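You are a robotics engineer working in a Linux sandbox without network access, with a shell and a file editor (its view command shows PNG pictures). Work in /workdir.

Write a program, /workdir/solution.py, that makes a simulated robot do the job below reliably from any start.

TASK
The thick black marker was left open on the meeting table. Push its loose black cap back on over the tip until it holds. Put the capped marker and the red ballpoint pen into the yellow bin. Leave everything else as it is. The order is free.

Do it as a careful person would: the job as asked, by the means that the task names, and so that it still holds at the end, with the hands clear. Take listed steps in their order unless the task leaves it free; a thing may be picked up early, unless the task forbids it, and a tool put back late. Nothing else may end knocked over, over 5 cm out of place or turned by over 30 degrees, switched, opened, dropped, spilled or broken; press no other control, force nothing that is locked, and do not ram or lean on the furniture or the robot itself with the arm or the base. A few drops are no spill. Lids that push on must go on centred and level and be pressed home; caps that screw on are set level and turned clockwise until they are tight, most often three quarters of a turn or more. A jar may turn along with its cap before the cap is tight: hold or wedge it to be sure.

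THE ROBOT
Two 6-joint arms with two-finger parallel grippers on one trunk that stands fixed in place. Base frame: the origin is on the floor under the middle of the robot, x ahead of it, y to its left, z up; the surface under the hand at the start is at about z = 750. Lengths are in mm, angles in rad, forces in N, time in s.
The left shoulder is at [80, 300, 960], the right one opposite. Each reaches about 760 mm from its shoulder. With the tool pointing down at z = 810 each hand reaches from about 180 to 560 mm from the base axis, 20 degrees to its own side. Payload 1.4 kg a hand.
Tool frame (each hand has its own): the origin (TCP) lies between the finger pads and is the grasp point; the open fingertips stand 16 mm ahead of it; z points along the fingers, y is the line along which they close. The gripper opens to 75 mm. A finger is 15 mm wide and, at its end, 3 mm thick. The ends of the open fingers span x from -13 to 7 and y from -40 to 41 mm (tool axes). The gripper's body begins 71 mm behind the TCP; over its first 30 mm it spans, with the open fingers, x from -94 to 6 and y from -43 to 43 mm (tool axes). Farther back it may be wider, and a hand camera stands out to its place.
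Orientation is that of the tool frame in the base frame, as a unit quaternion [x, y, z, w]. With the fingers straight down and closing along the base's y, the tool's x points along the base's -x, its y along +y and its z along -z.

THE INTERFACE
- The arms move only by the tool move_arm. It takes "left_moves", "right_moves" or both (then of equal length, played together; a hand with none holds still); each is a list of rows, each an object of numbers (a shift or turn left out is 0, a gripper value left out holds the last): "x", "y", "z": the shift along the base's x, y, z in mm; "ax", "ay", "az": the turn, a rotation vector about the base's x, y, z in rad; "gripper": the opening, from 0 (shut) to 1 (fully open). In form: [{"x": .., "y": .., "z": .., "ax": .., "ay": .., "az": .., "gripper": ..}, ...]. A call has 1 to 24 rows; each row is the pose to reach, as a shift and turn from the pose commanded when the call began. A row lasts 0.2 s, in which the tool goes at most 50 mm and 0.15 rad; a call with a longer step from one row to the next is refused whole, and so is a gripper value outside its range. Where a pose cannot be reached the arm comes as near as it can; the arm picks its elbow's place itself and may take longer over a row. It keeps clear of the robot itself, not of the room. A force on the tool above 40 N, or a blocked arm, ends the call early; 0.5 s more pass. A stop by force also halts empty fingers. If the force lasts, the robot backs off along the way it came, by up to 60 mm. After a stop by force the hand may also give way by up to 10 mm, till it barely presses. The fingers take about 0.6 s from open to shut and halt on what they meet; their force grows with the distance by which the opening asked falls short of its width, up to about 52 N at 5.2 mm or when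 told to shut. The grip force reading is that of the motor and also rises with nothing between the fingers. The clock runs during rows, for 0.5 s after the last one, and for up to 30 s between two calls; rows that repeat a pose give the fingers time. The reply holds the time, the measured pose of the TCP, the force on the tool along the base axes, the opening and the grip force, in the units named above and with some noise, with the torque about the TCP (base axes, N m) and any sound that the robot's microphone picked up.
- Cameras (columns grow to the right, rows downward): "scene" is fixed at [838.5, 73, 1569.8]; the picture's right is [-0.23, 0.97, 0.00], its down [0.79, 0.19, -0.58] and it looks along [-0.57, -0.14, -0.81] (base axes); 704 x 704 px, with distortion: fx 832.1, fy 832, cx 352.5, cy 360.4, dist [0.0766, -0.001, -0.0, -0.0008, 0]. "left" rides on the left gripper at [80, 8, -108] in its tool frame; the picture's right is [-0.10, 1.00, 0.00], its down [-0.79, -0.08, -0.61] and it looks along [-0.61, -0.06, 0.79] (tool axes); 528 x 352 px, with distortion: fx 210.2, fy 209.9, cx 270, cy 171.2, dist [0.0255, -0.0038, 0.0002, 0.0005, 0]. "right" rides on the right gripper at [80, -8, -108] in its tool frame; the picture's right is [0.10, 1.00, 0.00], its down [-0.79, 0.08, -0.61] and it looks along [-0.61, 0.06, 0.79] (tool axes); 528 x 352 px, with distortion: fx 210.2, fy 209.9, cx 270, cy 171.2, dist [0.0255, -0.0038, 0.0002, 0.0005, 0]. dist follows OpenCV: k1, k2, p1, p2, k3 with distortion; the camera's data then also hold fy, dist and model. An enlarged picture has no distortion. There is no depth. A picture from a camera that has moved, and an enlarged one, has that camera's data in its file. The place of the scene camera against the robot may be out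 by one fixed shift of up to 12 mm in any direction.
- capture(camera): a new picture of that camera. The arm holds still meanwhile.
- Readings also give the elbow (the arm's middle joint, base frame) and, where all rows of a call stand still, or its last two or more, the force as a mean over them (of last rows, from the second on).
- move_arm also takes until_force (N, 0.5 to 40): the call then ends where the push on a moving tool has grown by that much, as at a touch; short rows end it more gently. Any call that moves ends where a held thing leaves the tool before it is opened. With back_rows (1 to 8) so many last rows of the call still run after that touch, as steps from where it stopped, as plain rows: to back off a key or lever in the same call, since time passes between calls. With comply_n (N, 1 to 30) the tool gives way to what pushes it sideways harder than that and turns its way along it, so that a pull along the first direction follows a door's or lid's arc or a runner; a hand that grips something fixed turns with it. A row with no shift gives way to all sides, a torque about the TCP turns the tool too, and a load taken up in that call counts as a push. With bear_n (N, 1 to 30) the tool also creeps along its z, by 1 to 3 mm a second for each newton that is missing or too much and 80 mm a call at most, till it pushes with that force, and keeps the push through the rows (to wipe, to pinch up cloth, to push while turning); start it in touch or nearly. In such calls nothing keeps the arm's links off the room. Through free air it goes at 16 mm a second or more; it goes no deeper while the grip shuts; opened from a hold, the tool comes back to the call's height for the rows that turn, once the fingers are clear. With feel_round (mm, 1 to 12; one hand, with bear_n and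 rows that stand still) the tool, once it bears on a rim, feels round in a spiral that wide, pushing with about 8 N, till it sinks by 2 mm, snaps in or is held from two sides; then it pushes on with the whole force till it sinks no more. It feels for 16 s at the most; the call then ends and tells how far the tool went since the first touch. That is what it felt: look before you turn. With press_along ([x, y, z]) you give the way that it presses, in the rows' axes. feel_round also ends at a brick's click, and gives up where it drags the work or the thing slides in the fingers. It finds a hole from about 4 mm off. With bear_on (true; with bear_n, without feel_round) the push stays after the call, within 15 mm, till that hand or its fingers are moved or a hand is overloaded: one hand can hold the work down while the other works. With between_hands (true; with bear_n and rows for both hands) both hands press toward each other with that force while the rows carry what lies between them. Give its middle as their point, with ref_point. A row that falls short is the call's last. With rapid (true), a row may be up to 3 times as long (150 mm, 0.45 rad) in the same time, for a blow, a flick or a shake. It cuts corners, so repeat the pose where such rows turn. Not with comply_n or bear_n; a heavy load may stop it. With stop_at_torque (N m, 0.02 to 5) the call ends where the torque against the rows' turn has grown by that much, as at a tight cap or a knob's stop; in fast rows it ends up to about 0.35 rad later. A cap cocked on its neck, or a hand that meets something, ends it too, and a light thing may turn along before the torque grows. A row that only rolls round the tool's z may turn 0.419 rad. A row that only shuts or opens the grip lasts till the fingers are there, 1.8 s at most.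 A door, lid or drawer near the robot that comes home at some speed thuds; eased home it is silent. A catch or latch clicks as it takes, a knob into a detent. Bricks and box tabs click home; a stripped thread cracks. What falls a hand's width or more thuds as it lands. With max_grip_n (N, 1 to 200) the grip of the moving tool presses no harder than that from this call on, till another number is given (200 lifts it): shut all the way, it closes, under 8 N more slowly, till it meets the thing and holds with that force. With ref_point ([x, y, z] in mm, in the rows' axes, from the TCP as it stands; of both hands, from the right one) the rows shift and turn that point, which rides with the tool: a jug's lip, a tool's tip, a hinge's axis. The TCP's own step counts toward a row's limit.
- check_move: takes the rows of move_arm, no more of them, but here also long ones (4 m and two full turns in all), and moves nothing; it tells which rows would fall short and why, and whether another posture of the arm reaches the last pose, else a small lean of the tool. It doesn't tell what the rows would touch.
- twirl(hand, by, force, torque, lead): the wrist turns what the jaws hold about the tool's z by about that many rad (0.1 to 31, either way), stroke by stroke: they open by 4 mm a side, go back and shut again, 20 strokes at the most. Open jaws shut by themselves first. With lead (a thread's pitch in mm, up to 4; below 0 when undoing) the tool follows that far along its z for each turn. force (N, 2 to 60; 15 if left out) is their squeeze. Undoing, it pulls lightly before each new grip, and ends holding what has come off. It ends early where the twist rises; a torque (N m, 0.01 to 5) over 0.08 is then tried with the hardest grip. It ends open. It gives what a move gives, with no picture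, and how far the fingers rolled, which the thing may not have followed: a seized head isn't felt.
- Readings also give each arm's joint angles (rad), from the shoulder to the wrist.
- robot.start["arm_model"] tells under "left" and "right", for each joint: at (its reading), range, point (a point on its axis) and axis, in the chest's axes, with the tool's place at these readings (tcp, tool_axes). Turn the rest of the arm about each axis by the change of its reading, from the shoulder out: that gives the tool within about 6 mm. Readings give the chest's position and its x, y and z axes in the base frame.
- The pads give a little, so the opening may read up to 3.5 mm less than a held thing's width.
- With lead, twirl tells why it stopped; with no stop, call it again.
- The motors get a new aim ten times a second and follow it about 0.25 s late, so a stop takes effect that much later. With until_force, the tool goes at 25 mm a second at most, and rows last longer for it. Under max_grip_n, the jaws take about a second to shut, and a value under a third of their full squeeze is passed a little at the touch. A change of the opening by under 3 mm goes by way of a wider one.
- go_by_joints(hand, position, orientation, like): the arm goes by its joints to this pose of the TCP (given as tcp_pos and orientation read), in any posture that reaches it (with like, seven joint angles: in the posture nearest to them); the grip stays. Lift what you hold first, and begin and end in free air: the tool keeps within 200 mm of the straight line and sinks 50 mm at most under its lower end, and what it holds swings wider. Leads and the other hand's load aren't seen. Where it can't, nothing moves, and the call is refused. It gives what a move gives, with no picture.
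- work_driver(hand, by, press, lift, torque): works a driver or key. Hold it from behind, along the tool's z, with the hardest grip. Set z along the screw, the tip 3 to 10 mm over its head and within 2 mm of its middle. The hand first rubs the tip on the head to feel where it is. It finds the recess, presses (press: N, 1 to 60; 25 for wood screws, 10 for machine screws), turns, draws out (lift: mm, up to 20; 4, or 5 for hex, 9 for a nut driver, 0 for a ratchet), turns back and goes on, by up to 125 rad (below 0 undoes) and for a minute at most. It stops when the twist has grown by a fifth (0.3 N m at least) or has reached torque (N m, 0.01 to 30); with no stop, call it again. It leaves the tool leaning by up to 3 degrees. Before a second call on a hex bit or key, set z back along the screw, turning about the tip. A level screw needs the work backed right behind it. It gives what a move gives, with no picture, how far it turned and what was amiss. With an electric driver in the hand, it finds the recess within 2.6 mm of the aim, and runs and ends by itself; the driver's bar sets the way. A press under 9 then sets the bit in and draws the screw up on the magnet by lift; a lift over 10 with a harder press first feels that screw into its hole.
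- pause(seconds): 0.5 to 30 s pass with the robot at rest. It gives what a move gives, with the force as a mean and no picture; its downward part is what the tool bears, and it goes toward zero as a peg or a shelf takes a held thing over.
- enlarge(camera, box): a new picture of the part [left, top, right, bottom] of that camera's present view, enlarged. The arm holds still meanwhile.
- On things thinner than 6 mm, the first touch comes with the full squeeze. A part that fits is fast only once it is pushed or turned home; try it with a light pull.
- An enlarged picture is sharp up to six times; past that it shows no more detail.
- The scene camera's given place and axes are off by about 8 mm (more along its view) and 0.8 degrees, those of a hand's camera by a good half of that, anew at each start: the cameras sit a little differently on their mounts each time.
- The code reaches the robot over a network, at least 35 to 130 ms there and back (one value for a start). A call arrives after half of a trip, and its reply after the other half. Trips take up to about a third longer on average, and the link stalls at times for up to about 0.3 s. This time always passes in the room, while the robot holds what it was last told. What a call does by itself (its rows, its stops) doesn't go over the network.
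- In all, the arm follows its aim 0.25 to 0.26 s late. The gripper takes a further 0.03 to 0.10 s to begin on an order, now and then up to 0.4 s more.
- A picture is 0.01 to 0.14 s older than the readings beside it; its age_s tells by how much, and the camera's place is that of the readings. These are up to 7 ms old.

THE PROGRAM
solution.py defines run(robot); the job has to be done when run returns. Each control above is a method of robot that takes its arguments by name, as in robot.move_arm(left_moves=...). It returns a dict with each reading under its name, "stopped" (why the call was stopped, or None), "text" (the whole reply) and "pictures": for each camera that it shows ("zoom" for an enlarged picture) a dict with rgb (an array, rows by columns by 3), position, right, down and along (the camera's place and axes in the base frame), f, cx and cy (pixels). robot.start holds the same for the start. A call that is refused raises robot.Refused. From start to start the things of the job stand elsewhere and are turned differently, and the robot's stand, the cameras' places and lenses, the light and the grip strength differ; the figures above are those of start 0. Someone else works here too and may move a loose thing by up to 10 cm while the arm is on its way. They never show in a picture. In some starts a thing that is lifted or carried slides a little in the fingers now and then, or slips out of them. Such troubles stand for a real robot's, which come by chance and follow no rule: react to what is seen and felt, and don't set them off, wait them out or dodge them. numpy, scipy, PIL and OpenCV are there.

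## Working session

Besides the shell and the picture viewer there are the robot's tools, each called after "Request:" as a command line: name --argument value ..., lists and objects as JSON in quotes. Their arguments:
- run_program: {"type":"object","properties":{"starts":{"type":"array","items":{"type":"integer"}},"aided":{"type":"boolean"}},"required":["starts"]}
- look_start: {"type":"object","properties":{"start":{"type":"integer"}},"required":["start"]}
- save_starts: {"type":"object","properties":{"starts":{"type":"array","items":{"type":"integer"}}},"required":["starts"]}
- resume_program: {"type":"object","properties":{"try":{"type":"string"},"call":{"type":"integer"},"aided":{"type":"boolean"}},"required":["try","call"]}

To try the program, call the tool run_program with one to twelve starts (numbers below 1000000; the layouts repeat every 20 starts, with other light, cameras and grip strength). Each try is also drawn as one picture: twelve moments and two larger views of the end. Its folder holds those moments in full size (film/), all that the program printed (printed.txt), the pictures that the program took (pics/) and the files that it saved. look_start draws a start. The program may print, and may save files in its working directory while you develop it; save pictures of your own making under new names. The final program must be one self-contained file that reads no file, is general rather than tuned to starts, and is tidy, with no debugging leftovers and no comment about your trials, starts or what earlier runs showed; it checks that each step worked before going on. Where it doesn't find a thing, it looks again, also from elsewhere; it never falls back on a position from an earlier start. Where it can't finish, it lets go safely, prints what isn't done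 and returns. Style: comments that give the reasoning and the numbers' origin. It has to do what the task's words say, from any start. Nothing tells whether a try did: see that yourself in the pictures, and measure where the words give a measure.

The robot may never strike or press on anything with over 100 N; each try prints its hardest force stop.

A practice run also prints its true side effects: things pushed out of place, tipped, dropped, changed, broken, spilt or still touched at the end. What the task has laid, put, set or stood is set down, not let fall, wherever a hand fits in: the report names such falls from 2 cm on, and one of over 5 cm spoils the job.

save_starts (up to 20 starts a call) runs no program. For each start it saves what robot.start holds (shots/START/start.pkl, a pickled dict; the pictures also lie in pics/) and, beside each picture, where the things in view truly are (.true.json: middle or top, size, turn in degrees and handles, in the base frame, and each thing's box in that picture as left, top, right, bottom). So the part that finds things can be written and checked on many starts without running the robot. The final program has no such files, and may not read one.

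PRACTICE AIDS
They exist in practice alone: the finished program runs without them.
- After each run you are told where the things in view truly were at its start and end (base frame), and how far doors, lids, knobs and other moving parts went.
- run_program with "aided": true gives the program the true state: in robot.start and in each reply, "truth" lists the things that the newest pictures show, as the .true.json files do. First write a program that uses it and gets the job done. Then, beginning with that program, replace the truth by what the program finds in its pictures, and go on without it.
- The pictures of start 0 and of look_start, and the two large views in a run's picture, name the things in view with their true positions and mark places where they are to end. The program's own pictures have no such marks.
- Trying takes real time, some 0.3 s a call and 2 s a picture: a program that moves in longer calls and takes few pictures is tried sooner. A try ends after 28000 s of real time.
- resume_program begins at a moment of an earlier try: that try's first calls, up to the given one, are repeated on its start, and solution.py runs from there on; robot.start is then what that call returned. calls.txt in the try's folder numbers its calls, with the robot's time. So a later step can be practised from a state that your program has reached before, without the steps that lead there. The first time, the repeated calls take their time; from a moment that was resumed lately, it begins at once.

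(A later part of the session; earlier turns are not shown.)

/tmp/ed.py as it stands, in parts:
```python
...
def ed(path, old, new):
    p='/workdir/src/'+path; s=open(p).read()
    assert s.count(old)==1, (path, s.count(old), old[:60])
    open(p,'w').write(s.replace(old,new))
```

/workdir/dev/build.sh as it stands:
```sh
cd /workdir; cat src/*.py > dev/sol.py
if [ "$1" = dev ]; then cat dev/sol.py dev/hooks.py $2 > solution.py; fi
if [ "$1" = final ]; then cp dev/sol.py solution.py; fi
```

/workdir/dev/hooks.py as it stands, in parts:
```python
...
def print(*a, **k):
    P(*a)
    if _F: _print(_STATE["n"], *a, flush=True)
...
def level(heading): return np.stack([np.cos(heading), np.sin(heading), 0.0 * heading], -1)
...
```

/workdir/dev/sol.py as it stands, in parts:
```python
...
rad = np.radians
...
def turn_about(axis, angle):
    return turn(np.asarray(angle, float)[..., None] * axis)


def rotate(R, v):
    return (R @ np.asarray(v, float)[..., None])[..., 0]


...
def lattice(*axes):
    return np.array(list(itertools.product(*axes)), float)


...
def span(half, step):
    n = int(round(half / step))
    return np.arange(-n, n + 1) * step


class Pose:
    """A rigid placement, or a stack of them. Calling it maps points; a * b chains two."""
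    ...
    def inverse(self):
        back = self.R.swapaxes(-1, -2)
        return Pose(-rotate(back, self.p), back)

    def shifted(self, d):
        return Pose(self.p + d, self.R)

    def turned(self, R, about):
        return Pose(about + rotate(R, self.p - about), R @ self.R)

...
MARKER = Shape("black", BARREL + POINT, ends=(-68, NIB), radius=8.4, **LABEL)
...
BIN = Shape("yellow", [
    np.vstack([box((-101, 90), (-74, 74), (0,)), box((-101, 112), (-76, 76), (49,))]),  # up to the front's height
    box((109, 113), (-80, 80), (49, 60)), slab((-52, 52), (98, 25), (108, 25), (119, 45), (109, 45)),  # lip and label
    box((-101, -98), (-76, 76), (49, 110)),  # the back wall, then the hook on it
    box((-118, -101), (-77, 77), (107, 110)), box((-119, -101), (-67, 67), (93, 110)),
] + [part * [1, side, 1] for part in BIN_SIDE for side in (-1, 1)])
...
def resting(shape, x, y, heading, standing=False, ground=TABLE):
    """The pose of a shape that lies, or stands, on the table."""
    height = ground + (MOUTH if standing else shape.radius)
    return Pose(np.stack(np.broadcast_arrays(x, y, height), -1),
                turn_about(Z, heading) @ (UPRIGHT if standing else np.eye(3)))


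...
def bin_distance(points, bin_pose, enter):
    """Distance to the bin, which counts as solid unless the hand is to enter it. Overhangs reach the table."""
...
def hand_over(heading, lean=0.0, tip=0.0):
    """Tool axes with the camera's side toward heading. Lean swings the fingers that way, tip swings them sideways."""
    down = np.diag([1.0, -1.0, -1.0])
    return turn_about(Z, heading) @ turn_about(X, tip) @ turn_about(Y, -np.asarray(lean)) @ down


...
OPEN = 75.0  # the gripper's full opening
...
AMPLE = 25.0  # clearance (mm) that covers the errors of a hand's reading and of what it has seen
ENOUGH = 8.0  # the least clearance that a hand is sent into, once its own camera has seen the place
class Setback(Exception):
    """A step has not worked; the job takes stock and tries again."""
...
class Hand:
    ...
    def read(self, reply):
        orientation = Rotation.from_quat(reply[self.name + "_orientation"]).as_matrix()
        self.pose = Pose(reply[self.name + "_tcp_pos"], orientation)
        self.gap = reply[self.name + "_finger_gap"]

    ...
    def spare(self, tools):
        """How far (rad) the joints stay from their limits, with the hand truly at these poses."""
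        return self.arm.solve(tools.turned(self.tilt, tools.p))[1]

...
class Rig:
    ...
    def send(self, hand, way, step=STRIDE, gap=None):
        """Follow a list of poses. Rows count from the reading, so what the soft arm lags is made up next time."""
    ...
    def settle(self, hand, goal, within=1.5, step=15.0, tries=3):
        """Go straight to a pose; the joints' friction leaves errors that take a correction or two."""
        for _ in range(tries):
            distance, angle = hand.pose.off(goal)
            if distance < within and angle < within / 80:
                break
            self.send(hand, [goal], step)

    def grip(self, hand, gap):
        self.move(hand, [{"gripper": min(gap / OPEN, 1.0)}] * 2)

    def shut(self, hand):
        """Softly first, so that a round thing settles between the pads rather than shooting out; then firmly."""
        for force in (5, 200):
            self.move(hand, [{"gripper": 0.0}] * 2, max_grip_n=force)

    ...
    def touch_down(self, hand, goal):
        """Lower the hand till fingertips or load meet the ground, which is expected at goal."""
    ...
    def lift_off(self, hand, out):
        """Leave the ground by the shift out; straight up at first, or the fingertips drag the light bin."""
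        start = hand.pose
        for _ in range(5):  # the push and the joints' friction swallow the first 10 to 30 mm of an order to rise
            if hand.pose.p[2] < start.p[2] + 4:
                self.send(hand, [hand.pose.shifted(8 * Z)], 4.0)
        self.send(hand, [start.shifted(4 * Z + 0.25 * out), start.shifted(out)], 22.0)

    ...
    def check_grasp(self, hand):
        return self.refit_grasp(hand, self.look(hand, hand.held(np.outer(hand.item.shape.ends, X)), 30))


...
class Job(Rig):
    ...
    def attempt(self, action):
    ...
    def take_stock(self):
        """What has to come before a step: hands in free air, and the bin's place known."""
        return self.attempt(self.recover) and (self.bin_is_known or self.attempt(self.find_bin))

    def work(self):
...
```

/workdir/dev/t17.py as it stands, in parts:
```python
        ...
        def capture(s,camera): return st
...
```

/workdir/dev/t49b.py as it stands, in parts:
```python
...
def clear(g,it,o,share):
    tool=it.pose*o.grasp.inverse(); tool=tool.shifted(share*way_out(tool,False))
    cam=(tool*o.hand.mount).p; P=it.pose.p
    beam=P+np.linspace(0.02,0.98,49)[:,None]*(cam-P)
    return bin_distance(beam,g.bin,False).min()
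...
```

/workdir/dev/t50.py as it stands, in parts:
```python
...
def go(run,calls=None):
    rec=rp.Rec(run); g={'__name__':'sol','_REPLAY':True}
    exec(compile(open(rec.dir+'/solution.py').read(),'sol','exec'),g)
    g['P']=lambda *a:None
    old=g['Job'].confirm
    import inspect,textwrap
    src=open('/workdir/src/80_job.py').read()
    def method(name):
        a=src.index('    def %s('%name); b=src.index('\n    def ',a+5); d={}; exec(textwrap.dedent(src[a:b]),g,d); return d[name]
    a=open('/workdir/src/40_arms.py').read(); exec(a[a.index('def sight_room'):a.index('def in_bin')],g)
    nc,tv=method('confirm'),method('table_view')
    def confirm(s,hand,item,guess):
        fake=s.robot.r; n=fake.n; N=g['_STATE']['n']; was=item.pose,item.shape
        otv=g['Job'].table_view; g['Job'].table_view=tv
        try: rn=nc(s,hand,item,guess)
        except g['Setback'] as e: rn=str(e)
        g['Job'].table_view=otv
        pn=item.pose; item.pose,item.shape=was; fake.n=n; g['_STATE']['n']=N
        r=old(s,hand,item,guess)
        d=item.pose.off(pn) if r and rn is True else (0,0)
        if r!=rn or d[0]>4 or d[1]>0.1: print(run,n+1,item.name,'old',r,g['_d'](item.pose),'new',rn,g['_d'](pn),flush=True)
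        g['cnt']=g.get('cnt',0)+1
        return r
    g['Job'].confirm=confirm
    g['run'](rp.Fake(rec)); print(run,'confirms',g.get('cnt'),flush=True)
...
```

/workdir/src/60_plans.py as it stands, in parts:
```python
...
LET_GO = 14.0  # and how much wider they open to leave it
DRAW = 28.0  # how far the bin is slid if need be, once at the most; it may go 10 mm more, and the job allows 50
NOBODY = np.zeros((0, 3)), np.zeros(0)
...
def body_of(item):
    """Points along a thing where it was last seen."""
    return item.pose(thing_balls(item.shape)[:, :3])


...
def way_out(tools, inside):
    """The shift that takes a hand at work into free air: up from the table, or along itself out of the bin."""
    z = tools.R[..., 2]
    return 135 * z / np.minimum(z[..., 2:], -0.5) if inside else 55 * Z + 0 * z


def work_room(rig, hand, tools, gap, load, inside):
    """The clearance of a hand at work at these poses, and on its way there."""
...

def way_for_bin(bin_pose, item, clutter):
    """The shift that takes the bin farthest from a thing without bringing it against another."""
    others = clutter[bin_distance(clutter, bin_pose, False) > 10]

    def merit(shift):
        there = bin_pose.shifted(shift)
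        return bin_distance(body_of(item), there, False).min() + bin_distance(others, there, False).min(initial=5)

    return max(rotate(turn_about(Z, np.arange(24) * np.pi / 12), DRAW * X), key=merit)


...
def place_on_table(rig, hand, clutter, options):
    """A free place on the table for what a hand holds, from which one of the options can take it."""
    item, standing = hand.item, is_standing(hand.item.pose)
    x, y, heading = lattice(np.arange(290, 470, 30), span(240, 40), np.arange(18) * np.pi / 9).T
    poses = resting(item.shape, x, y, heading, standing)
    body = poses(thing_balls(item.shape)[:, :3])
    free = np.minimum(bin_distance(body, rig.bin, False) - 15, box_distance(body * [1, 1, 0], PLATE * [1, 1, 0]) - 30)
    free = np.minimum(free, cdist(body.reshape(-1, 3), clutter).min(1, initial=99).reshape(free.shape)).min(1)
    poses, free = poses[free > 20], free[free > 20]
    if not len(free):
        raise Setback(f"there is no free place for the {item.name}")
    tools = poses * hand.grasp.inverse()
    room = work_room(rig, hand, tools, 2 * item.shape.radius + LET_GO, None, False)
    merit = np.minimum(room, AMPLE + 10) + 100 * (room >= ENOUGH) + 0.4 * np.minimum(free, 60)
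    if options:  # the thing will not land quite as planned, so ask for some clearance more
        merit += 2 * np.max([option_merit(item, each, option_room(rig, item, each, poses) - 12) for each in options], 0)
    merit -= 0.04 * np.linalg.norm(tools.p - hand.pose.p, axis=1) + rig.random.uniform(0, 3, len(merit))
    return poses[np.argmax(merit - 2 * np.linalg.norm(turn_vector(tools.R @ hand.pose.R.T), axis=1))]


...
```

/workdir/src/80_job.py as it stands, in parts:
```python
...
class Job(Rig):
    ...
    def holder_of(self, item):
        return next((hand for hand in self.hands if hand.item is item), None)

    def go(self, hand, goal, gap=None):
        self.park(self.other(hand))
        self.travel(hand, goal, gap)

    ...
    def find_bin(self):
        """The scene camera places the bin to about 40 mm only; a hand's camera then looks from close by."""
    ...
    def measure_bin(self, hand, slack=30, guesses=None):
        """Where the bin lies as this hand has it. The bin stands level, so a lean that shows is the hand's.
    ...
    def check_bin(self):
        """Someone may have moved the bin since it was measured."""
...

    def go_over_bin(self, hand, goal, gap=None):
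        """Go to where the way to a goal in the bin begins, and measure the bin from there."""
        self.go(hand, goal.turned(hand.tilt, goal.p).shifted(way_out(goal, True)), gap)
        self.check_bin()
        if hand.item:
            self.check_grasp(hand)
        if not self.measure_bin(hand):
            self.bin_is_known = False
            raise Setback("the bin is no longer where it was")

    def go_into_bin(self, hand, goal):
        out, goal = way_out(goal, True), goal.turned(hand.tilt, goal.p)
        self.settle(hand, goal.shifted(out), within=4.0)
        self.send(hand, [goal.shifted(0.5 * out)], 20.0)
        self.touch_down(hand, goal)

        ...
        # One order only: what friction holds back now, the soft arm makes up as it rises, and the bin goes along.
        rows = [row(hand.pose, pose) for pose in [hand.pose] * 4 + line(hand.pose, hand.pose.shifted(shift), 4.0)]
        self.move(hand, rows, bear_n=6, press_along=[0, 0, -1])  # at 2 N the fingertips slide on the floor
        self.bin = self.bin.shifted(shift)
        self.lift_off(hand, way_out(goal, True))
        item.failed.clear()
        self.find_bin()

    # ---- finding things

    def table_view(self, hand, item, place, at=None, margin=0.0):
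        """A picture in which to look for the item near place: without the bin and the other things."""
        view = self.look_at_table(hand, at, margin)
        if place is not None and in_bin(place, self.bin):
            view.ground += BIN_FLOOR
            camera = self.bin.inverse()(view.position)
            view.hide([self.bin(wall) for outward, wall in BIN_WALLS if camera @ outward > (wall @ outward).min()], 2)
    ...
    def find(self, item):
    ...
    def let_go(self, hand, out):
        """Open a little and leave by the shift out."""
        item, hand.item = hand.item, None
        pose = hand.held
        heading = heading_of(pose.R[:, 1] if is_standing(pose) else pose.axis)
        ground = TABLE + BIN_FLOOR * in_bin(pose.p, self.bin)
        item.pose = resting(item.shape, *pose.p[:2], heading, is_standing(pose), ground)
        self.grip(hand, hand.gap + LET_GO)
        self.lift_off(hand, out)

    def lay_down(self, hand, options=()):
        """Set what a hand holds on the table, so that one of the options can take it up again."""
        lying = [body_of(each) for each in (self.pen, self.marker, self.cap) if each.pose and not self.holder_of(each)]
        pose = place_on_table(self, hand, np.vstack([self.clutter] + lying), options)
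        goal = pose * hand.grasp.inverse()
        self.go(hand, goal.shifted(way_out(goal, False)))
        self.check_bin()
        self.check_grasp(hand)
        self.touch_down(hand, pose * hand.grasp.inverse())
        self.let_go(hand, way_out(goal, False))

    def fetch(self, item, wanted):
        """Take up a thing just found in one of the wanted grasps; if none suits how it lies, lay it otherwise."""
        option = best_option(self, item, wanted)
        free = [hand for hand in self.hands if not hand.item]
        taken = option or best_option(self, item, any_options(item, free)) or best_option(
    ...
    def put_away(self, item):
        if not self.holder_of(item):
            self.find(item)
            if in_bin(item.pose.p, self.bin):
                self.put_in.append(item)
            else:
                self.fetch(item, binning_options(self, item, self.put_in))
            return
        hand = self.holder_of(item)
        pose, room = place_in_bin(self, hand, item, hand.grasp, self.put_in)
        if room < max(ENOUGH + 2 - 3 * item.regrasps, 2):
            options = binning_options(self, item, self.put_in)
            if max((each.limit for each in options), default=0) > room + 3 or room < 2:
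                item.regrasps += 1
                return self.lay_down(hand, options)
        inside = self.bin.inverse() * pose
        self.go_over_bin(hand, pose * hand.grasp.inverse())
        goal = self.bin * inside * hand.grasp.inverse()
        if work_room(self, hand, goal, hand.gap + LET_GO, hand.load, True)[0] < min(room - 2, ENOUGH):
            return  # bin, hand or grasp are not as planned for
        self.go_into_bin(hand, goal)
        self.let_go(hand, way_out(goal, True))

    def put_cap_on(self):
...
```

```bash
cd /workdir && for d in runs/028_* runs/029_* runs/031_* runs/034_*; do if grep -q DRAGGED $d/log.txt; then echo "$d $(grep -m1 'find_bin \[' $d/log.txt | sed 's/.*TRUE//') | $(grep -m1 'DRAG ' $d/log.txt | cut -c12-40) | $(grep -m1 'shut' $d/log.txt | cut -c12-) | $(grep DRAGGED $d/log.txt | cut -c12-50)"; fi; done; cat src/40_arms.py | sed -n 60,117p; grep -n "def hand_over" -A8 src/*.py
```

```text
runs/028_start10  [557.0, -6.0, 805.0] yaw -4.0 tilt 0 | DRAG [-50.  13.   0.] [ 26.   |   -> shut right 18.1 | DRAGGED [501.0, 6.0, 805.0] -4.0 [ 20. 
runs/028_start11  [532.0, -18.0, 805.0] yaw -9.0 tilt 0 | DRAG [-64. -66.   0.] [ 34.   |   -> shut right 18.2 | DRAGGED [473.0, -83.0, 805.0] -9.0 [ 38
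runs/028_start15  [546.0, -59.0, 805.0] yaw 23.0 tilt 0 | DRAG [-79. -19.   0.] [ 33.   |   -> shut right 18.2 | DRAGGED [466.0, -80.0, 805.0] 23.0 [ 31
runs/028_start16  [576.0, -56.0, 805.0] yaw -85.0 tilt 0 | DRAG [-17.  50.   0.] [77. 20 |   -> shut right 7.8 | DRAGGED [561.0, -11.0, 805.0] -85.0 [78
runs/028_start17  [509.0, 26.0, 805.0] yaw -174.0 tilt 0 | DRAG [-55. -26.   0.] [ 24.   |   -> shut left 7.5 | DRAGGED [461.0, -5.0, 805.0] -173.0 [ 3
runs/028_start18  [558.0, -50.0, 805.0] yaw 8.0 tilt 0 | DRAG [-97. -12.   0.] [ 34.   |   -> shut right 17.9 | DRAGGED [463.0, -63.0, 805.0] 8.0 [ 37.
runs/028_start3  [565.0, -79.0, 805.0] yaw 4.0 tilt 0 | DRAG [-52.  19.   0.] [ 35.   |   -> shut right 18.3 | DRAGGED [505.0, -61.0, 805.0] 3.0 [ 27.
runs/028_start7  [542.0, -11.0, 805.0] yaw 0.0 tilt 0 | DRAG [-40. -45.   0.] [ 22.   |   -> shut right 18.2 | DRAGGED [552.0, 4.0, 805.0] 3.0 [ 75.  
runs/029_start10  [557.0, -6.0, 805.0] yaw -4.0 tilt 0 | DRAG [-50.  13.   0.] [ 26.   |   -> shut right 18.4 | DRAGGED [500.0, 5.0, 805.0] -4.0 [ 19. 
runs/029_start17  [509.0, 26.0, 805.0] yaw -174.0 tilt 0 | DRAG [-55. -26.   0.] [ 24.   |   -> shut left 7.7 | DRAGGED [459.0, -6.0, 805.0] -173.0 [ 2
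runs/029_start37  [509.0, 26.0, 805.0] yaw -174.0 tilt 0 | DRAG [-47.  17.   0.] [ 39.   |   -> shut left 6.9 | DRAGGED [464.0, 42.0, 805.0] -174.0 [ 4
runs/029_start57  [509.0, 26.0, 805.0] yaw -174.0 tilt 0 | DRAG [-44. -29.   0.] [ 37.   |   -> shut left 7.6 | DRAGGED [470.0, -2.0, 805.0] -173.0 [ 4
runs/029_start77  [509.0, 26.0, 805.0] yaw -174.0 tilt 0 | DRAG [-54. -24.   0.] [ 25.   |   -> shut left 7.2 | DRAGGED [461.0, 1.0, 805.0] -173.0 [ 32
runs/034_start10  [557.0, -6.0, 805.0] yaw -4.0 tilt 0 | DRAG [-50.  13.   0.] [ 26.   |   -> shut right 18.1 | DRAGGED [502.0, 4.0, 805.0] -5.0 [ 21. 
runs/034_start117  [509.0, 26.0, 805.0] yaw -174.0 tilt 0 | DRAG [-50.  12.   0.] [ 34.   |   -> shut left 0.1 | DRAGGED [531.0, -59.0, 805.0] -173.0 [1
runs/034_start15  [546.0, -59.0, 805.0] yaw 23.0 tilt 0 | DRAG [-79. -19.   0.] [ 33.   |   -> shut right 18.1 | DRAGGED [465.0, -81.0, 805.0] 23.0 [ 29
runs/034_start17  [509.0, 26.0, 805.0] yaw -174.0 tilt 0 | DRAG [-55. -26.   0.] [ 24.   |   -> shut left 7.6 | DRAGGED [541.0, 51.0, 805.0] -173.0 [14
runs/034_start37  [509.0, 26.0, 805.0] yaw -174.0 tilt 0 | DRAG [-47.  17.   0.] [ 39.   |   -> shut left 7.3 | DRAGGED [464.0, 42.0, 805.0] -173.0 [ 4
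runs/034_start57  [509.0, 26.0, 805.0] yaw -174.0 tilt 0 | DRAG [-44. -29.   0.] [ 37.   |   -> shut left 7.3 | DRAGGED [470.0, -1.0, 805.0] -173.0 [ 4
runs/034_start77  [509.0, 26.0, 805.0] yaw -174.0 tilt 0 | DRAG [-54. -24.   0.] [ 25.   |   -> shut left 0.3 | DRAGGED [440.0, -39.0, 805.0] -173.0 [ 
runs/034_start97  [509.0, 26.0, 805.0] yaw -174.0 tilt 0 | DRAG [-50.  13.   0.] [ 35.   |   -> shut left 7.3 | DRAGGED [463.0, 39.0, 805.0] -174.0 [ 4
        centres.append(shoulder + goal + rotate(pitch_turn, housing - knuckle))
        centres = np.stack(centres, -2) - foot
        return joints, spare, foot + centres @ back


ARM_RADII = np.array([60, 50, 55, 45, 45, 45, 50, 44.0])


def hand_balls(hand, gap):
    """Balls (x, y, z, radius; tool axes) that cover a hand. The first eight are the fingertips."""
    tips = [[x, y, z, 1.5] for x, y, z in ((5, 1.5, 14.5), (-9, 1.5, 14.5), (2, 3, 0), (-17, 2, 0))]
    finger = [[0, 5, -15, 5], [-28, 3, -15, 3], [0, 11, -30, 6], [-40, 3, -28, 4], [0, 18, -45, 7],
              [-58, 4, -42, 4], [0, 25, -62, 7], [-30, 12, -45, 6], [-88, 7, -62, 6], [-45, 18, -62, 7]]
    balls = [[x, side * (y + gap / 2), z, r] for x, y, z, r in tips + finger for side in (-1, 1)]
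    balls += [[x, y, -81, 10] for x in np.linspace(-84, -4, 5) for y in np.linspace(-33, 33, 4)
              if abs(x + 44) > 30 or abs(y) > 30]
    balls += [[x, y, z, 3] for x in (-91, 3) for y in (-40, 40) for z in (-74, -88)]
    balls += [[-44, 0, z, 31] for z in (-105, -125, -145, -165)] + [[-88, 0, -112, 18]]
    camera = CAMERA_AT[hand] + [7, 0, -9]  # a cube of 22 mm on a boom
    balls += [[*camera, 18]] + [[*(camera + share * ([-20, 0, -125] - camera)), 7] for share in np.arange(2, 9) / 9]
    return np.array(balls, float)


def thing_balls(shape):
    xs = np.linspace(shape.ends[0] + 5, shape.ends[1] - 5, 7)
    return np.column_stack([xs, 0 * xs, 0 * xs, 0 * xs + shape.radius])


def box_distance(points, corners):
    return np.linalg.norm(np.maximum(np.maximum(corners.min(0) - points, points - corners.max(0)), 0), axis=-1)


def bin_distance(points, bin_pose, enter):
    """Distance to the bin, which counts as solid unless the hand is to enter it. Overhangs reach the table."""
    x, y, z = np.moveaxis((points - bin_pose.p) @ bin_pose.R, -1, 0)
    top = np.maximum(z - 110, 0.81 * (x - 79) + 0.58 * (z - 110))  # the sides slope down to the low front
    gaps = np.stack([np.maximum(-120 - x, x - 120), np.abs(y) - 80, top])
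    outside = np.linalg.norm(np.maximum(gaps, 0), axis=0) + np.minimum(gaps.max(0), 0)
    if not enter:
        return outside
    front = np.where(z < 58, 0.9 * (84 + 0.47 * np.maximum(z, 0) - x), np.hypot(111 - x, z - 58) * np.sign(111 - x))
    return np.maximum(outside, np.minimum(np.minimum(x + 101, 72 - np.abs(y)), front))


def sight_room(bin_pose, place, camera):
    """How far the line of sight from a camera to a place stays from the bin's walls."""
    return bin_distance(place + np.multiply.outer(np.linspace(0.1, 0.8, 8), camera - place), bin_pose, True).min(0)


def in_bin(point, bin_pose):
    x, y, _ = bin_pose.inverse()(point)
    return -103 < x < 110 and abs(y) < 75


def hand_over(heading, lean=0.0, tip=0.0):
    """Tool axes with the camera's side toward heading. Lean swings the fingers that way, tip swings them sideways."""
    down = np.diag([1.0, -1.0, -1.0])
    return turn_about(Z, heading) @ turn_about(X, tip) @ turn_about(Y, -np.asarray(lean)) @ down
src/40_arms.py:114:def hand_over(heading, lean=0.0, tip=0.0):
src/40_arms.py-115-    """Tool axes with the camera's side toward heading. Lean swings the fingers that way, tip swings them sideways."""
src/40_arms.py-116-    down = np.diag([1.0, -1.0, -1.0])
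src/40_arms.py-117-    return turn_about(Z, heading) @ turn_about(X, tip) @ turn_about(Y, -np.asarray(lean)) @ down
```

```bash
cd /workdir && cp -r src /tmp/src_floor && cat > /tmp/e3.py <<'EOF'
import sys,re; sys.path.insert(0,'/tmp')
from ed import ed
def cut(path,a,b,new):
    p='/workdir/src/'+path; s=open(p).read(); i=s.index(a); j=s.index(b,i); open(p,'w').write(s[:i]+new+s[j:])
cut('80_job.py','    def go_over_bin','    # ---- finding things','''    def go_over_bin(self, hand, pose, gap=None):
        """Go to a pose over the bin, and measure the bin from there."""
        self.go(hand, pose, gap)
        self.check_bin()
        if hand.item:
            self.check_grasp(hand)
        if not self.measure_bin(hand):
            self.bin_is_known = False
            raise Setback("the bin is no longer where it was")

    def draw_bin_from(self, item):
        """Make room at a thing that the bin has been put too close to: take the bin by a wall and slide it away."""
        self.draws_left -= 1
        for each in self.loose():
            if each is not item:
                self.find(each)
        shift = way_for_bin(self.bin, self.loose(), self.clutter)
        hand, hold = hold_on_bin(self, shift)
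        if hand.item:
            return self.lay_down(hand)
        self.go_over_bin(hand, (self.bin * hold).shifted(55 * Z), OPEN)
        self.settle(hand, self.bin * hold, within=3.0)
        self.bin_is_known, self.bin_in_scene = False, None
        self.shut(hand)
        if hand.gap < 3:  # the rim is 7 mm thick
            raise Setback("the fingers did not close on the bin's wall")
        self.draws_left = 0
        self.settle(hand, hand.pose.shifted(shift), within=5.0, step=8.0, tries=2)
        self.bin = self.bin.shifted(shift)
        self.grip(hand, OPEN)
        self.send(hand, [hand.pose.shifted(55 * Z)], 15.0)
        item.failed.clear()
        self.find_bin()

''')
ed('80_job.py','''        self.go_over_bin(hand, pose * hand.grasp.inverse())
        goal = self.bin * inside * hand.grasp.inverse()
        if work_room(self, hand, goal, hand.gap + LET_GO, hand.load, True)[0] < min(room - 2, ENOUGH):
            return  # bin, hand or grasp are not as planned for
        self.go_into_bin(hand, goal)
        self.let_go(hand, way_out(goal, True))
''','''        goal = pose * hand.grasp.inverse()
        self.go_over_bin(hand, goal.turned(hand.tilt, goal.p).shifted(way_out(goal, True)))
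        goal = self.bin * inside * hand.grasp.inverse()
        if work_room(self, hand, goal, hand.gap + LET_GO, hand.load, True)[0] < min(room - 2, ENOUGH):
            return  # bin, hand or grasp are not as planned for
        out, goal = way_out(goal, True), goal.turned(hand.tilt, goal.p)
        self.settle(hand, goal.shifted(out), within=4.0)
        self.send(hand, [goal.shifted(0.5 * out)], 20.0)
        self.touch_down(hand, goal)
        self.let_go(hand, out)
''')
ed('80_job.py','''    def go(self, hand, goal, gap=None):
''','''    def loose(self):
        """The things of the job that are neither held nor put away."""
        things = [self.pen, self.marker] + [self.cap] * (self.marker.shape is MARKER)
        return [each for each in things if not self.holder_of(each) and each not in self.put_in]

    def go(self, hand, goal, gap=None):
''')
ed('80_job.py','''        lying = [body_of(each) for each in (self.pen, self.marker, self.cap) if each.pose and not self.holder_of(each)]
        pose = place_on_table(self, hand, np.vstack([self.clutter] + lying), options)
''','''        pose = place_on_table(self, hand, self.clutter, [each for each in self.loose() if each.pose], options)
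''')
ed('80_job.py','''        self.grip(hand, hand.gap + LET_GO)
        self.lift_off(hand, out)
''','''        self.grip(hand, hand.gap + LET_GO)
        self.lift_off(hand, out)
''')
cut('60_plans.py','def way_for_bin','    item, standing = hand.item','''def way_for_bin(bin_pose, things, clutter):
    """The shift that takes the bin farthest from these things without bringing it against another."""
    bodies = np.vstack([body_of(each) for each in things])
    others = clutter[bin_distance(clutter, bin_pose, False) > 10]

    def merit(shift):
        there = bin_pose.shifted(shift)
        return bin_distance(bodies, there, False).min() + bin_distance(others, there, False).min(initial=5)

    return max(rotate(turn_about(Z, np.arange(24) * np.pi / 12), DRAW * X), key=merit)


def hold_on_bin(rig, shift):
    """A hand, and its pose (bin's axes) astride the rim of a side wall, from which it can go on by shift."""
    x, y, heading, lean = lattice(span(50, 25) - 10, (-76, 76), (0, np.pi), rad(span(20, 10))).T
    holds = Pose(np.column_stack([x, y, 104 + 0 * x]), hand_over(heading, lean))
    best = []
    for hand in rig.hands:
        room = np.min([np.minimum(rig.room(hand, tools.shifted(55 * Z), OPEN), 100 * hand.spare(tools))
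                       for tools in (rig.bin * holds, rig.bin.shifted(shift) * holds)], 0)
        merit = np.where(room < ENOUGH, -np.inf, np.minimum(room, AMPLE) - 10 * np.abs(lean) - 10 * bool(hand.item))
        best.append((merit.max(), hand, holds[merit.argmax()]))
    merit, hand, hold = max(best, key=lambda each: each[0])
    if merit == -np.inf:
        raise Setback("no hand can draw the bin aside")
    return hand, hold


def place_on_table(rig, hand, clutter, others, options):
    """A free place on the table for what a hand holds, from which one of the options can take it."""
''')
ed('60_plans.py','''    free = np.minimum(free, cdist(body.reshape(-1, 3), clutter).min(1, initial=99).reshape(free.shape)).min(1)
    poses, free = poses[free > 20], free[free > 20]
''','''    clear, apart = (cdist(body.reshape(-1, 3), points).reshape(len(x), -1).min(1, initial=99)
                    for points in (clutter, np.reshape([body_of(each) for each in others], (-1, 3))))
    free = np.min([free.min(1), clear, apart], 0)
    poses, free, apart = poses[free > 20], free[free > 20], apart[free > 20]
''')
ed('60_plans.py','''    merit = np.minimum(room, AMPLE + 10) + 100 * (room >= ENOUGH) + 0.4 * np.minimum(free, 60)
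''','''    merit = np.minimum(room, AMPLE + 10) + 100 * (room >= ENOUGH) + 0.4 * np.minimum(free, 60)
    merit += 2 * np.minimum(apart, 80)  # the fingers' sloping backs reach that far over a neighbour
''')
ed('60_plans.py','''DRAW = 28.0  # how far the bin is slid if need be, once at the most; it may go 10 mm more, and the job allows 50''',
'''DRAW = 33.0  # how far the bin is slid if need be, once at the most; it may go 10 mm more, and the job allows 50''')
EOF
python /tmp/e3.py; bash dev/build.sh; python dev/lint.py
```

```text
unused def run
```

```bash
cd /workdir && cat > dev/e11.py <<'EOF'
_MAX = 480
def _experiment(robot):
    job = Job(robot)
    rnd = np.random.default_rng(int(abs(robot.start["pictures"]["scene"]["position"][0]) * 10))
    while not job.attempt(job.find_bin): pass
    T = _STATE["truth"]
    c = np.array(T["marker cap"]["centre"], float) if "marker cap" in T else np.array(T["permanent marker"]["centre"], float) + [-18, -202, 13]
    def rod(dx, dy, hd, half, r): return np.array([c[0] + dx, c[1] + dy, 750 + r]) + np.outer(np.linspace(-half, half, 9), level(np.array(rad(hd)))), r
    rods = [(c[None], 9), rod(18, 202, -66, 68, 8), rod(73, -137, 19.5, 72, 5), rod(159, 269, 5, 90, 4)]
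    def truth():
        robot.capture(camera="scene"); t = _STATE["truth"]["parts bin"]; return resting(BIN, *t["centre"][:2], rad(t["yaw"]))
    def dist(b): return [(bin_distance(p, b, False) - r).min() for p, r in rods]
    true = truth(); best = None; want = rnd.uniform(15, 22)
    for _ in range(1500):
        d = level(np.array(rnd.uniform(np.pi / 2, 3 * np.pi / 2))) * rnd.uniform(50, 110)
        ds = dist(true.shifted(d))
        m = -abs(ds[0] - want) - 0.1 * min(ds[1:3])
        if min(ds) > 15 and (best is None or m > best[0]): best = m, true.p + d, ds
    _, target, ds = best
    def drag():
        d = target - truth().p
        hand, hold = hold_on_bin(job, d)
        job.go_over_bin(hand, (job.bin * hold).shifted(55 * Z), OPEN)
        job.settle(hand, job.bin * hold, within=3.0); job.shut(hand)
        job.bin_is_known, job.bin_in_scene = False, None
        if hand.gap > 3:
            for _ in range(2):
                d = target - truth().p
                if np.linalg.norm(d) > 4: job.send(hand, [hand.pose.shifted(d * 0.85)], 10); job.bin = job.bin.shifted(d)
        job.grip(hand, OPEN); job.send(hand, [hand.pose.shifted(55 * Z)], 15.0)
    for k in range(3):
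        if np.linalg.norm(target - truth().p) < 9: break
        job.attempt(drag); job.take_stock()
    true = truth()
    print("DRAGGED", true.p, np.round(dist(true)))
    job.work()
EOF
bash dev/build.sh dev dev/e11.py
```

```text
(no output)
```

Request:
run_program --starts '[17,37,57,77,10,15,7,11,3,18]' --aided true

```text
start 17: the program ran to its end; ended at 471 s after 258 calls; force stops 0; side effects: none; picture: runs/035_start17/film.png
truly, at the start (base frame, mm): permanent marker middle [319.0, 202.0, 758.0], turned -97.0 degrees; parts bin middle [509.0, 26.0, 805.0], turned -174.0 degrees; ballpoint pen middle [374.0, -137.0, 755.0], turned -70.0 degrees; pencil middle [460.0, 269.0, 754.0], turned -85.0 degrees; red pen button middle [308.0, -162.0, 755.0], slid to -0.0 (shut 0.0, open 5.0); marker cap middle [301.0, 0.0, 771.0], turned -90.0 degrees; usb charger middle [704.0, 55.0, 685.0], turned -90.0 degrees; cable box lid middle [706.0, 0.0, 748.0], turned to -0.0 degrees (shut 0.0, open 105.0)
truly, at the end (base frame, mm): permanent marker middle [494.0, 55.0, 765.0], turned 122.0 degrees; parts bin middle [471.0, 48.0, 805.0], turned -172.0 degrees; ballpoint pen middle [476.0, 89.0, 761.0], turned -76.0 degrees; pencil middle [460.0, 269.0, 754.0], turned -85.0 degrees; red pen button middle [408.0, 71.0, 761.0], slid to -0.0 (shut 0.0, open 5.0); marker cap middle [540.0, 85.0, 764.0], turned -58.0 degrees; usb charger middle [704.0, 55.0, 685.0], turned -90.0 degrees; cable box lid middle [706.0, 0.0, 748.0], turned to -0.0 degrees (shut 0.0, open 105.0)
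truly, parts that move: red pen button slides from 0 (shut) to 5 (open) mm: -0 at the start, -0 to -0 on the way, -0 at the end; cable box lid turns from 0 (shut) to 105 (open) degrees: -0 at the start, -0 to -0 on the way, -0 at the end; white pen button slides from 0 (shut) to 5 (open) mm: -0 at the start, -0 to -0 on the way, -0 at the end
10 Setback: the bin has been moved.
41 DRAGGED [444.  41. 750.] [ 18.  21.  68. 140.]
159 Setback: the bin has been moved.

start 37: the program ran to its end; ended at 346 s after 213 calls; force stops 0; side effects: none; picture: runs/035_start37/film.png
truly, at the start (base frame, mm): permanent marker middle [319.0, 202.0, 758.0], turned -97.0 degrees; parts bin middle [509.0, 26.0, 805.0], turned -174.0 degrees; ballpoint pen middle [374.0, -137.0, 755.0], turned -70.0 degrees; pencil middle [460.0, 269.0, 754.0], turned -85.0 degrees; red pen button middle [308.0, -162.0, 755.0], slid to -0.0 (shut 0.0, open 5.0); marker cap middle [301.0, 0.0, 771.0], turned -90.0 degrees; cable box lid middle [706.0, 0.0, 748.0], turned to -0.0 degrees (shut 0.0, open 105.0)
truly, at the end (base frame, mm): permanent marker middle [489.0, 28.0, 764.0], turned -77.0 degrees; parts bin middle [476.0, 50.0, 805.0], turned -174.0 degrees; ballpoint pen middle [483.0, 84.0, 761.0], turned -87.0 degrees; pencil middle [460.0, 269.0, 754.0], turned -85.0 degrees; red pen button middle [413.0, 79.0, 761.0], slid to -0.0 (shut 0.0, open 5.0); marker cap middle [436.0, 14.0, 764.0], turned 103.0 degrees; usb charger middle [704.0, 55.0, 685.0], turned -90.0 degrees
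truly, parts that move: red pen button slides from 0 (shut) to 5 (open) mm: -0 at the start, -0 to -0 on the way, -0 at the end; cable box lid turns from 0 (shut) to 105 (open) degrees: -0 at the start, -0 to -0 on the way, -0 at the end
30 DRAGGED [448.  46. 750.] [ 23.  16.  72. 135.]

start 57: the program ran to its end; ended at 390 s after 234 calls; force stops 0; side effects: none; picture: runs/035_start57/film.png
truly, at the start (base frame, mm): permanent marker middle [319.0, 202.0, 758.0], turned -97.0 degrees; parts bin middle [509.0, 26.0, 805.0], turned -174.0 degrees; ballpoint pen middle [374.0, -137.0, 755.0], turned -70.0 degrees; pencil middle [460.0, 269.0, 754.0], turned -85.0 degrees; red pen button middle [308.0, -162.0, 755.0], slid to -0.0 (shut 0.0, open 5.0); marker cap middle [301.0, 0.0, 771.0], turned -90.0 degrees; cable box lid middle [706.0, 0.0, 748.0], turned to -0.0 degrees (shut 0.0, open 105.0)
truly, at the end (base frame, mm): permanent marker middle [500.0, 4.0, 772.0], turned 127.0 degrees; parts bin middle [488.0, 1.0, 805.0], turned -173.0 degrees; ballpoint pen middle [499.0, -18.0, 761.0], turned -93.0 degrees; pencil middle [460.0, 269.0, 754.0], turned -85.0 degrees; red pen button middle [429.0, -16.0, 761.0], slid to -0.0 (shut 0.0, open 5.0); marker cap middle [548.0, 30.0, 767.0], turned -61.0 degrees; usb charger middle [704.0, 55.0, 685.0], turned -90.0 degrees; cable box lid middle [706.0, 0.0, 748.0], turned to -0.0 degrees (shut 0.0, open 105.0)
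truly, parts that move: red pen button slides from 0 (shut) to 5 (open) mm: -0 at the start, -0 to -0 on the way, -0 at the end; cable box lid turns from 0 (shut) to 105 (open) degrees: -0 at the start, -0 to -0 on the way, -0 at the end; white pen button slides from 0 (shut) to 5 (open) mm: -0 at the start, -0 to -0 on the way, -0 at the end
11 Setback: the bin is no longer where it was.
62 DRAGGED [454.  -2. 750.] [ 24.  64.  24. 183.]

start 77: the program ran to its end; ended at 408 s after 234 calls; force stops 0; side effects: none; picture: runs/035_start77/film.png
truly, at the start (base frame, mm): permanent marker middle [319.0, 202.0, 758.0], turned -97.0 degrees; parts bin middle [509.0, 26.0, 805.0], turned -174.0 degrees; ballpoint pen middle [374.0, -137.0, 755.0], turned -70.0 degrees; pencil middle [460.0, 269.0, 754.0], turned -85.0 degrees; red pen button middle [308.0, -162.0, 755.0], slid to -0.0 (shut 0.0, open 5.0); marker cap middle [301.0, 0.0, 771.0], turned -90.0 degrees; cable box lid middle [706.0, 0.0, 748.0], turned to -0.0 degrees (shut 0.0, open 105.0)
truly, at the end (base frame, mm): permanent marker middle [483.0, 34.0, 765.0], turned 99.0 degrees; parts bin middle [474.0, 49.0, 805.0], turned -174.0 degrees; ballpoint pen middle [481.0, 77.0, 761.0], turned -91.0 degrees; pencil middle [460.0, 269.0, 754.0], turned -85.0 degrees; red pen button middle [410.0, 77.0, 761.0], slid to -0.0 (shut 0.0, open 5.0); marker cap middle [537.0, 41.0, 764.0], turned -81.0 degrees; usb charger middle [704.0, 55.0, 685.0], turned -90.0 degrees; cable box lid middle [706.0, 0.0, 748.0], turned to -0.0 degrees (shut 0.0, open 105.0)
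truly, parts that move: red pen button slides from 0 (shut) to 5 (open) mm: -0 at the start, -0 to -0 on the way, -0 at the end; cable box lid turns from 0 (shut) to 105 (open) degrees: -0 at the start, -0 to -0 on the way, -0 at the end
11 Setback: the bin is no longer where it was.
39 DRAGGED [444.  43. 750.] [ 18.  19.  70. 138.]
214 Setback: the bin has been moved.

start 10: the program ran to its end; ended at 337 s after 204 calls; force stops 0; side effects: yellow bin was pushed out of place; picture: runs/035_start10/film.png
truly, at the start (base frame, mm): permanent marker middle [369.0, 202.0, 758.0], turned -97.0 degrees; parts bin middle [557.0, -6.0, 805.0], turned -4.0 degrees; ballpoint pen middle [424.0, -137.0, 755.0], turned -70.0 degrees; pencil middle [510.0, 269.0, 754.0], turned -85.0 degrees; red pen button middle [358.0, -162.0, 755.0], slid to -0.0 (shut 0.0, open 5.0); marker cap middle [351.0, 0.0, 771.0], turned -90.0 degrees
truly, at the end (base frame, mm): permanent marker middle [499.0, -30.0, 764.0], turned -92.0 degrees; parts bin middle [503.0, -11.0, 805.0], turned -4.0 degrees; ballpoint pen middle [515.0, -46.0, 761.0], turned -94.0 degrees; pencil middle [510.0, 269.0, 754.0], turned -85.0 degrees; red pen button middle [445.0, -42.0, 761.0], slid to -0.0 (shut 0.0, open 5.0); marker cap middle [553.0, -31.0, 764.0], turned -93.0 degrees
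truly, parts that move: red pen button slides from 0 (shut) to 5 (open) mm: -0 at the start, -0 to -0 on the way, -0 at the end; cable box lid turns from 0 (shut) to 105 (open) degrees: -0 at the start, -0 to -0 on the way, -0 at the end
30 DRAGGED [500. -11. 750.] [ 20.  53.  17. 180.]
111 Setback: the hand has no room at the cap.

start 15: the program ran to its end; ended at 274 s after 181 calls; force stops 0; side effects: yellow bin was pushed out of place; ballpoint pen was let fall 2 cm into its place; picture: runs/035_start15/film.png
truly, at the start (base frame, mm): permanent marker middle [319.0, 102.0, 758.0], turned -97.0 degrees; parts bin middle [546.0, -59.0, 805.0], turned 23.0 degrees; ballpoint pen middle [374.0, -237.0, 755.0], turned -70.0 degrees; red pen button middle [308.0, -262.0, 755.0], slid to -0.0 (shut 0.0, open 5.0); pencil middle [460.0, 169.0, 754.0], turned -85.0 degrees; marker cap middle [301.0, -100.0, 771.0], turned -90.0 degrees; ballpoint pen middle [570.0, 595.0, 755.0], turned 169.0 degrees; cable box lid middle [706.0, -100.0, 748.0], turned to -0.0 degrees (shut 0.0, open 105.0); clear pen button middle [584.0, 665.0, 755.0], slid to -0.0 (shut 0.0, open 5.0); ballpoint pen middle [657.0, 618.0, 755.0], turned 26.0 degrees
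truly, at the end (base frame, mm): permanent marker middle [459.0, -123.0, 772.0], turned -65.0 degrees; parts bin middle [461.0, -81.0, 805.0], turned 24.0 degrees; ballpoint pen middle [479.0, -99.0, 761.0], turned -105.0 degrees; marker cap middle [415.0, -153.0, 765.0], turned 113.0 degrees; pencil middle [460.0, 169.0, 754.0], turned -85.0 degrees; red pen button middle [411.0, -82.0, 761.0], slid to -0.0 (shut 0.0, open 5.0); cable box lid middle [706.0, -100.0, 748.0], turned to -0.0 degrees (shut 0.0, open 105.0)
truly, parts that move: red pen button slides from 0 (shut) to 5 (open) mm: -0 at the start, -0 to -0 on the way, -0 at the end; cable box lid turns from 0 (shut) to 105 (open) degrees: -0 at the start, -0 to -0 on the way, -0 at the end; clear pen button slides from 0 (shut) to 5 (open) mm: -0 at the start, -0 to -0 on the way, -0 at the end
32 DRAGGED [458. -82. 750.] [ 23.  68.  26. 133.]

start 7: the program ran to its end; ended at 348 s after 204 calls; force stops 0; side effects: yellow bin was pushed out of place; picture: runs/035_start7/film.png
truly, at the start (base frame, mm): permanent marker middle [369.0, 152.0, 758.0], turned -97.0 degrees; parts bin middle [542.0, -11.0, 805.0], turned 0.0 degrees; ballpoint pen middle [424.0, -187.0, 755.0], turned -70.0 degrees; red pen button middle [358.0, -212.0, 755.0], slid to -0.0 (shut 0.0, open 5.0); pencil middle [510.0, 219.0, 754.0], turned -85.0 degrees; marker cap middle [351.0, -50.0, 771.0], turned -90.0 degrees; ballpoint pen middle [620.0, 645.0, 755.0], turned 169.0 degrees
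truly, at the end (base frame, mm): permanent marker middle [494.0, -98.0, 764.0], turned 83.0 degrees; parts bin middle [497.0, -59.0, 805.0], turned -1.0 degrees; ballpoint pen middle [508.0, -82.0, 761.0], turned -94.0 degrees; pencil middle [510.0, 219.0, 754.0], turned -85.0 degrees; red pen button middle [438.0, -78.0, 761.0], slid to -0.0 (shut 0.0, open 5.0); marker cap middle [548.0, -104.0, 766.0], turned 83.0 degrees
truly, parts that move: red pen button slides from 0 (shut) to 5 (open) mm: -0 at the start, -0 to -0 on the way, -0 at the end; cable box lid turns from 0 (shut) to 105 (open) degrees: -0 at the start, -0 to -0 on the way, -0 at the end
32 DRAGGED [497. -60. 750.] [ 17.  62.  18. 187.]

start 11: the program ran to its end; ended at 450 s after 249 calls; force stops 0; side effects: none; picture: runs/035_start11/film.png
truly, at the start (base frame, mm): permanent marker middle [319.0, 102.0, 758.0], turned -97.0 degrees; parts bin middle [532.0, -18.0, 805.0], turned -9.0 degrees; ballpoint pen middle [374.0, -237.0, 755.0], turned -70.0 degrees; red pen button middle [308.0, -262.0, 755.0], slid to -0.0 (shut 0.0, open 5.0); pencil middle [460.0, 169.0, 754.0], turned -85.0 degrees; marker cap middle [301.0, -100.0, 771.0], turned -90.0 degrees; ballpoint pen middle [570.0, 595.0, 755.0], turned 169.0 degrees; cable box lid middle [706.0, -100.0, 748.0], turned to -0.0 degrees (shut 0.0, open 105.0); clear pen button middle [584.0, 665.0, 755.0], slid to -0.0 (shut 0.0, open 5.0); ballpoint pen middle [657.0, 618.0, 755.0], turned 26.0 degrees
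truly, at the end (base frame, mm): permanent marker middle [477.0, -125.0, 765.0], turned 80.0 degrees; parts bin middle [486.0, -82.0, 805.0], turned -9.0 degrees; ballpoint pen middle [492.0, -84.0, 761.0], turned -86.0 degrees; pencil middle [460.0, 169.0, 754.0], turned -85.0 degrees; marker cap middle [530.0, -134.0, 764.0], turned -100.0 degrees; red pen button middle [422.0, -90.0, 761.0], slid to -0.0 (shut 0.0, open 5.0); cable box lid middle [706.0, -100.0, 748.0], turned to -0.0 degrees (shut 0.0, open 105.0)
truly, parts that move: red pen button slides from 0 (shut) to 5 (open) mm: -0 at the start, -0 to -0 on the way, -0 at the end; cable box lid turns from 0 (shut) to 105 (open) degrees: -0 at the start, -0 to -0 on the way, -0 at the end; clear pen button slides from 0 (shut) to 5 (open) mm: -0 at the start, -0 to -0 on the way, -0 at the end; white pen button slides from 0 (shut) to 5 (open) mm: -0 at the start, -0 to -0 on the way, -0 at the end
10 Setback: the bin has been moved.
41 DRAGGED [455. -82. 750.] [ 20.  15.  46. 141.]

start 3: the program ran to its end; ended at 424 s after 238 calls; force stops 0; side effects: yellow bin was pushed out of place; picture: runs/035_start3/film.png
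truly, at the start (base frame, mm): permanent marker middle [369.0, 102.0, 758.0], turned -97.0 degrees; parts bin middle [617.0, -105.0, 805.0], turned 4.0 degrees; ballpoint pen middle [424.0, -237.0, 755.0], turned -70.0 degrees; red pen button middle [358.0, -262.0, 755.0], slid to -0.0 (shut 0.0, open 5.0); pencil middle [510.0, 169.0, 754.0], turned -85.0 degrees; marker cap middle [351.0, -100.0, 771.0], turned -90.0 degrees; ballpoint pen middle [620.0, 595.0, 755.0], turned 169.0 degrees; cable box lid middle [756.0, -100.0, 748.0], turned to -0.0 degrees (shut 0.0, open 105.0)
truly, at the end (base frame, mm): permanent marker middle [507.0, -110.0, 765.0], turned 91.0 degrees; parts bin middle [511.0, -104.0, 805.0], turned 4.0 degrees; ballpoint pen middle [513.0, -80.0, 761.0], turned -92.0 degrees; pencil middle [510.0, 169.0, 754.0], turned -85.0 degrees; red pen button middle [443.0, -78.0, 761.0], slid to -0.0 (shut 0.0, open 5.0); marker cap middle [562.0, -108.0, 764.0], turned -89.0 degrees; cable box lid middle [756.0, -100.0, 748.0], turned to -0.0 degrees (shut 0.0, open 105.0)
truly, parts that move: red pen button slides from 0 (shut) to 5 (open) mm: -0 at the start, -0 to -0 on the way, -0 at the end; cable box lid turns from 0 (shut) to 105 (open) degrees: -0 at the start, -0 to -0 on the way, -0 at the end; white pen button slides from 0 (shut) to 5 (open) mm: -0 at the start, -0 to -0 on the way, -0 at the end
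34 DRAGGED [ 511. -108.  750.] [ 30.  67.  18. 191.]

start 18: the program ran to its end; ended at 487 s after 251 calls; force stops 0; side effects: yellow bin was pushed out of place; picture: runs/035_start18/film.png
truly, at the start (base frame, mm): permanent marker middle [319.0, 102.0, 758.0], turned -97.0 degrees; parts bin middle [558.0, -50.0, 805.0], turned 8.0 degrees; ballpoint pen middle [374.0, -237.0, 755.0], turned -70.0 degrees; red pen button middle [308.0, -262.0, 755.0], slid to -0.0 (shut 0.0, open 5.0); pencil middle [460.0, 169.0, 754.0], turned -85.0 degrees; marker cap middle [301.0, -100.0, 771.0], turned -90.0 degrees; ballpoint pen middle [570.0, 595.0, 755.0], turned 169.0 degrees; cable box lid middle [706.0, -100.0, 748.0], turned to -0.0 degrees (shut 0.0, open 105.0); ballpoint pen middle [657.0, 618.0, 755.0], turned 26.0 degrees; clear pen button middle [584.0, 665.0, 755.0], slid to -0.0 (shut 0.0, open 5.0)
truly, at the end (base frame, mm): permanent marker middle [484.0, -105.0, 764.0], turned 101.0 degrees; parts bin middle [482.0, -45.0, 805.0], turned 8.0 degrees; ballpoint pen middle [490.0, -70.0, 761.0], turned -70.0 degrees; pencil middle [460.0, 169.0, 754.0], turned -85.0 degrees; red pen button middle [423.0, -93.0, 761.0], slid to -0.0 (shut 0.0, open 5.0); marker cap middle [537.0, -94.0, 766.0], turned 101.0 degrees; cable box lid middle [706.0, -100.0, 748.0], turned to -0.0 degrees (shut 0.0, open 105.0)
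truly, parts that move: red pen button slides from 0 (shut) to 5 (open) mm: -0 at the start, -0 to -0 on the way, -0 at the end; cable box lid turns from 0 (shut) to 105 (open) degrees: -0 at the start, -0 to -0 on the way, -0 at the end; clear pen button slides from 0 (shut) to 5 (open) mm: -0 at the start, -0 to -0 on the way, -0 at the end
30 DRAGGED [452. -57. 750.] [ 26.  21.  69. 136.]
```

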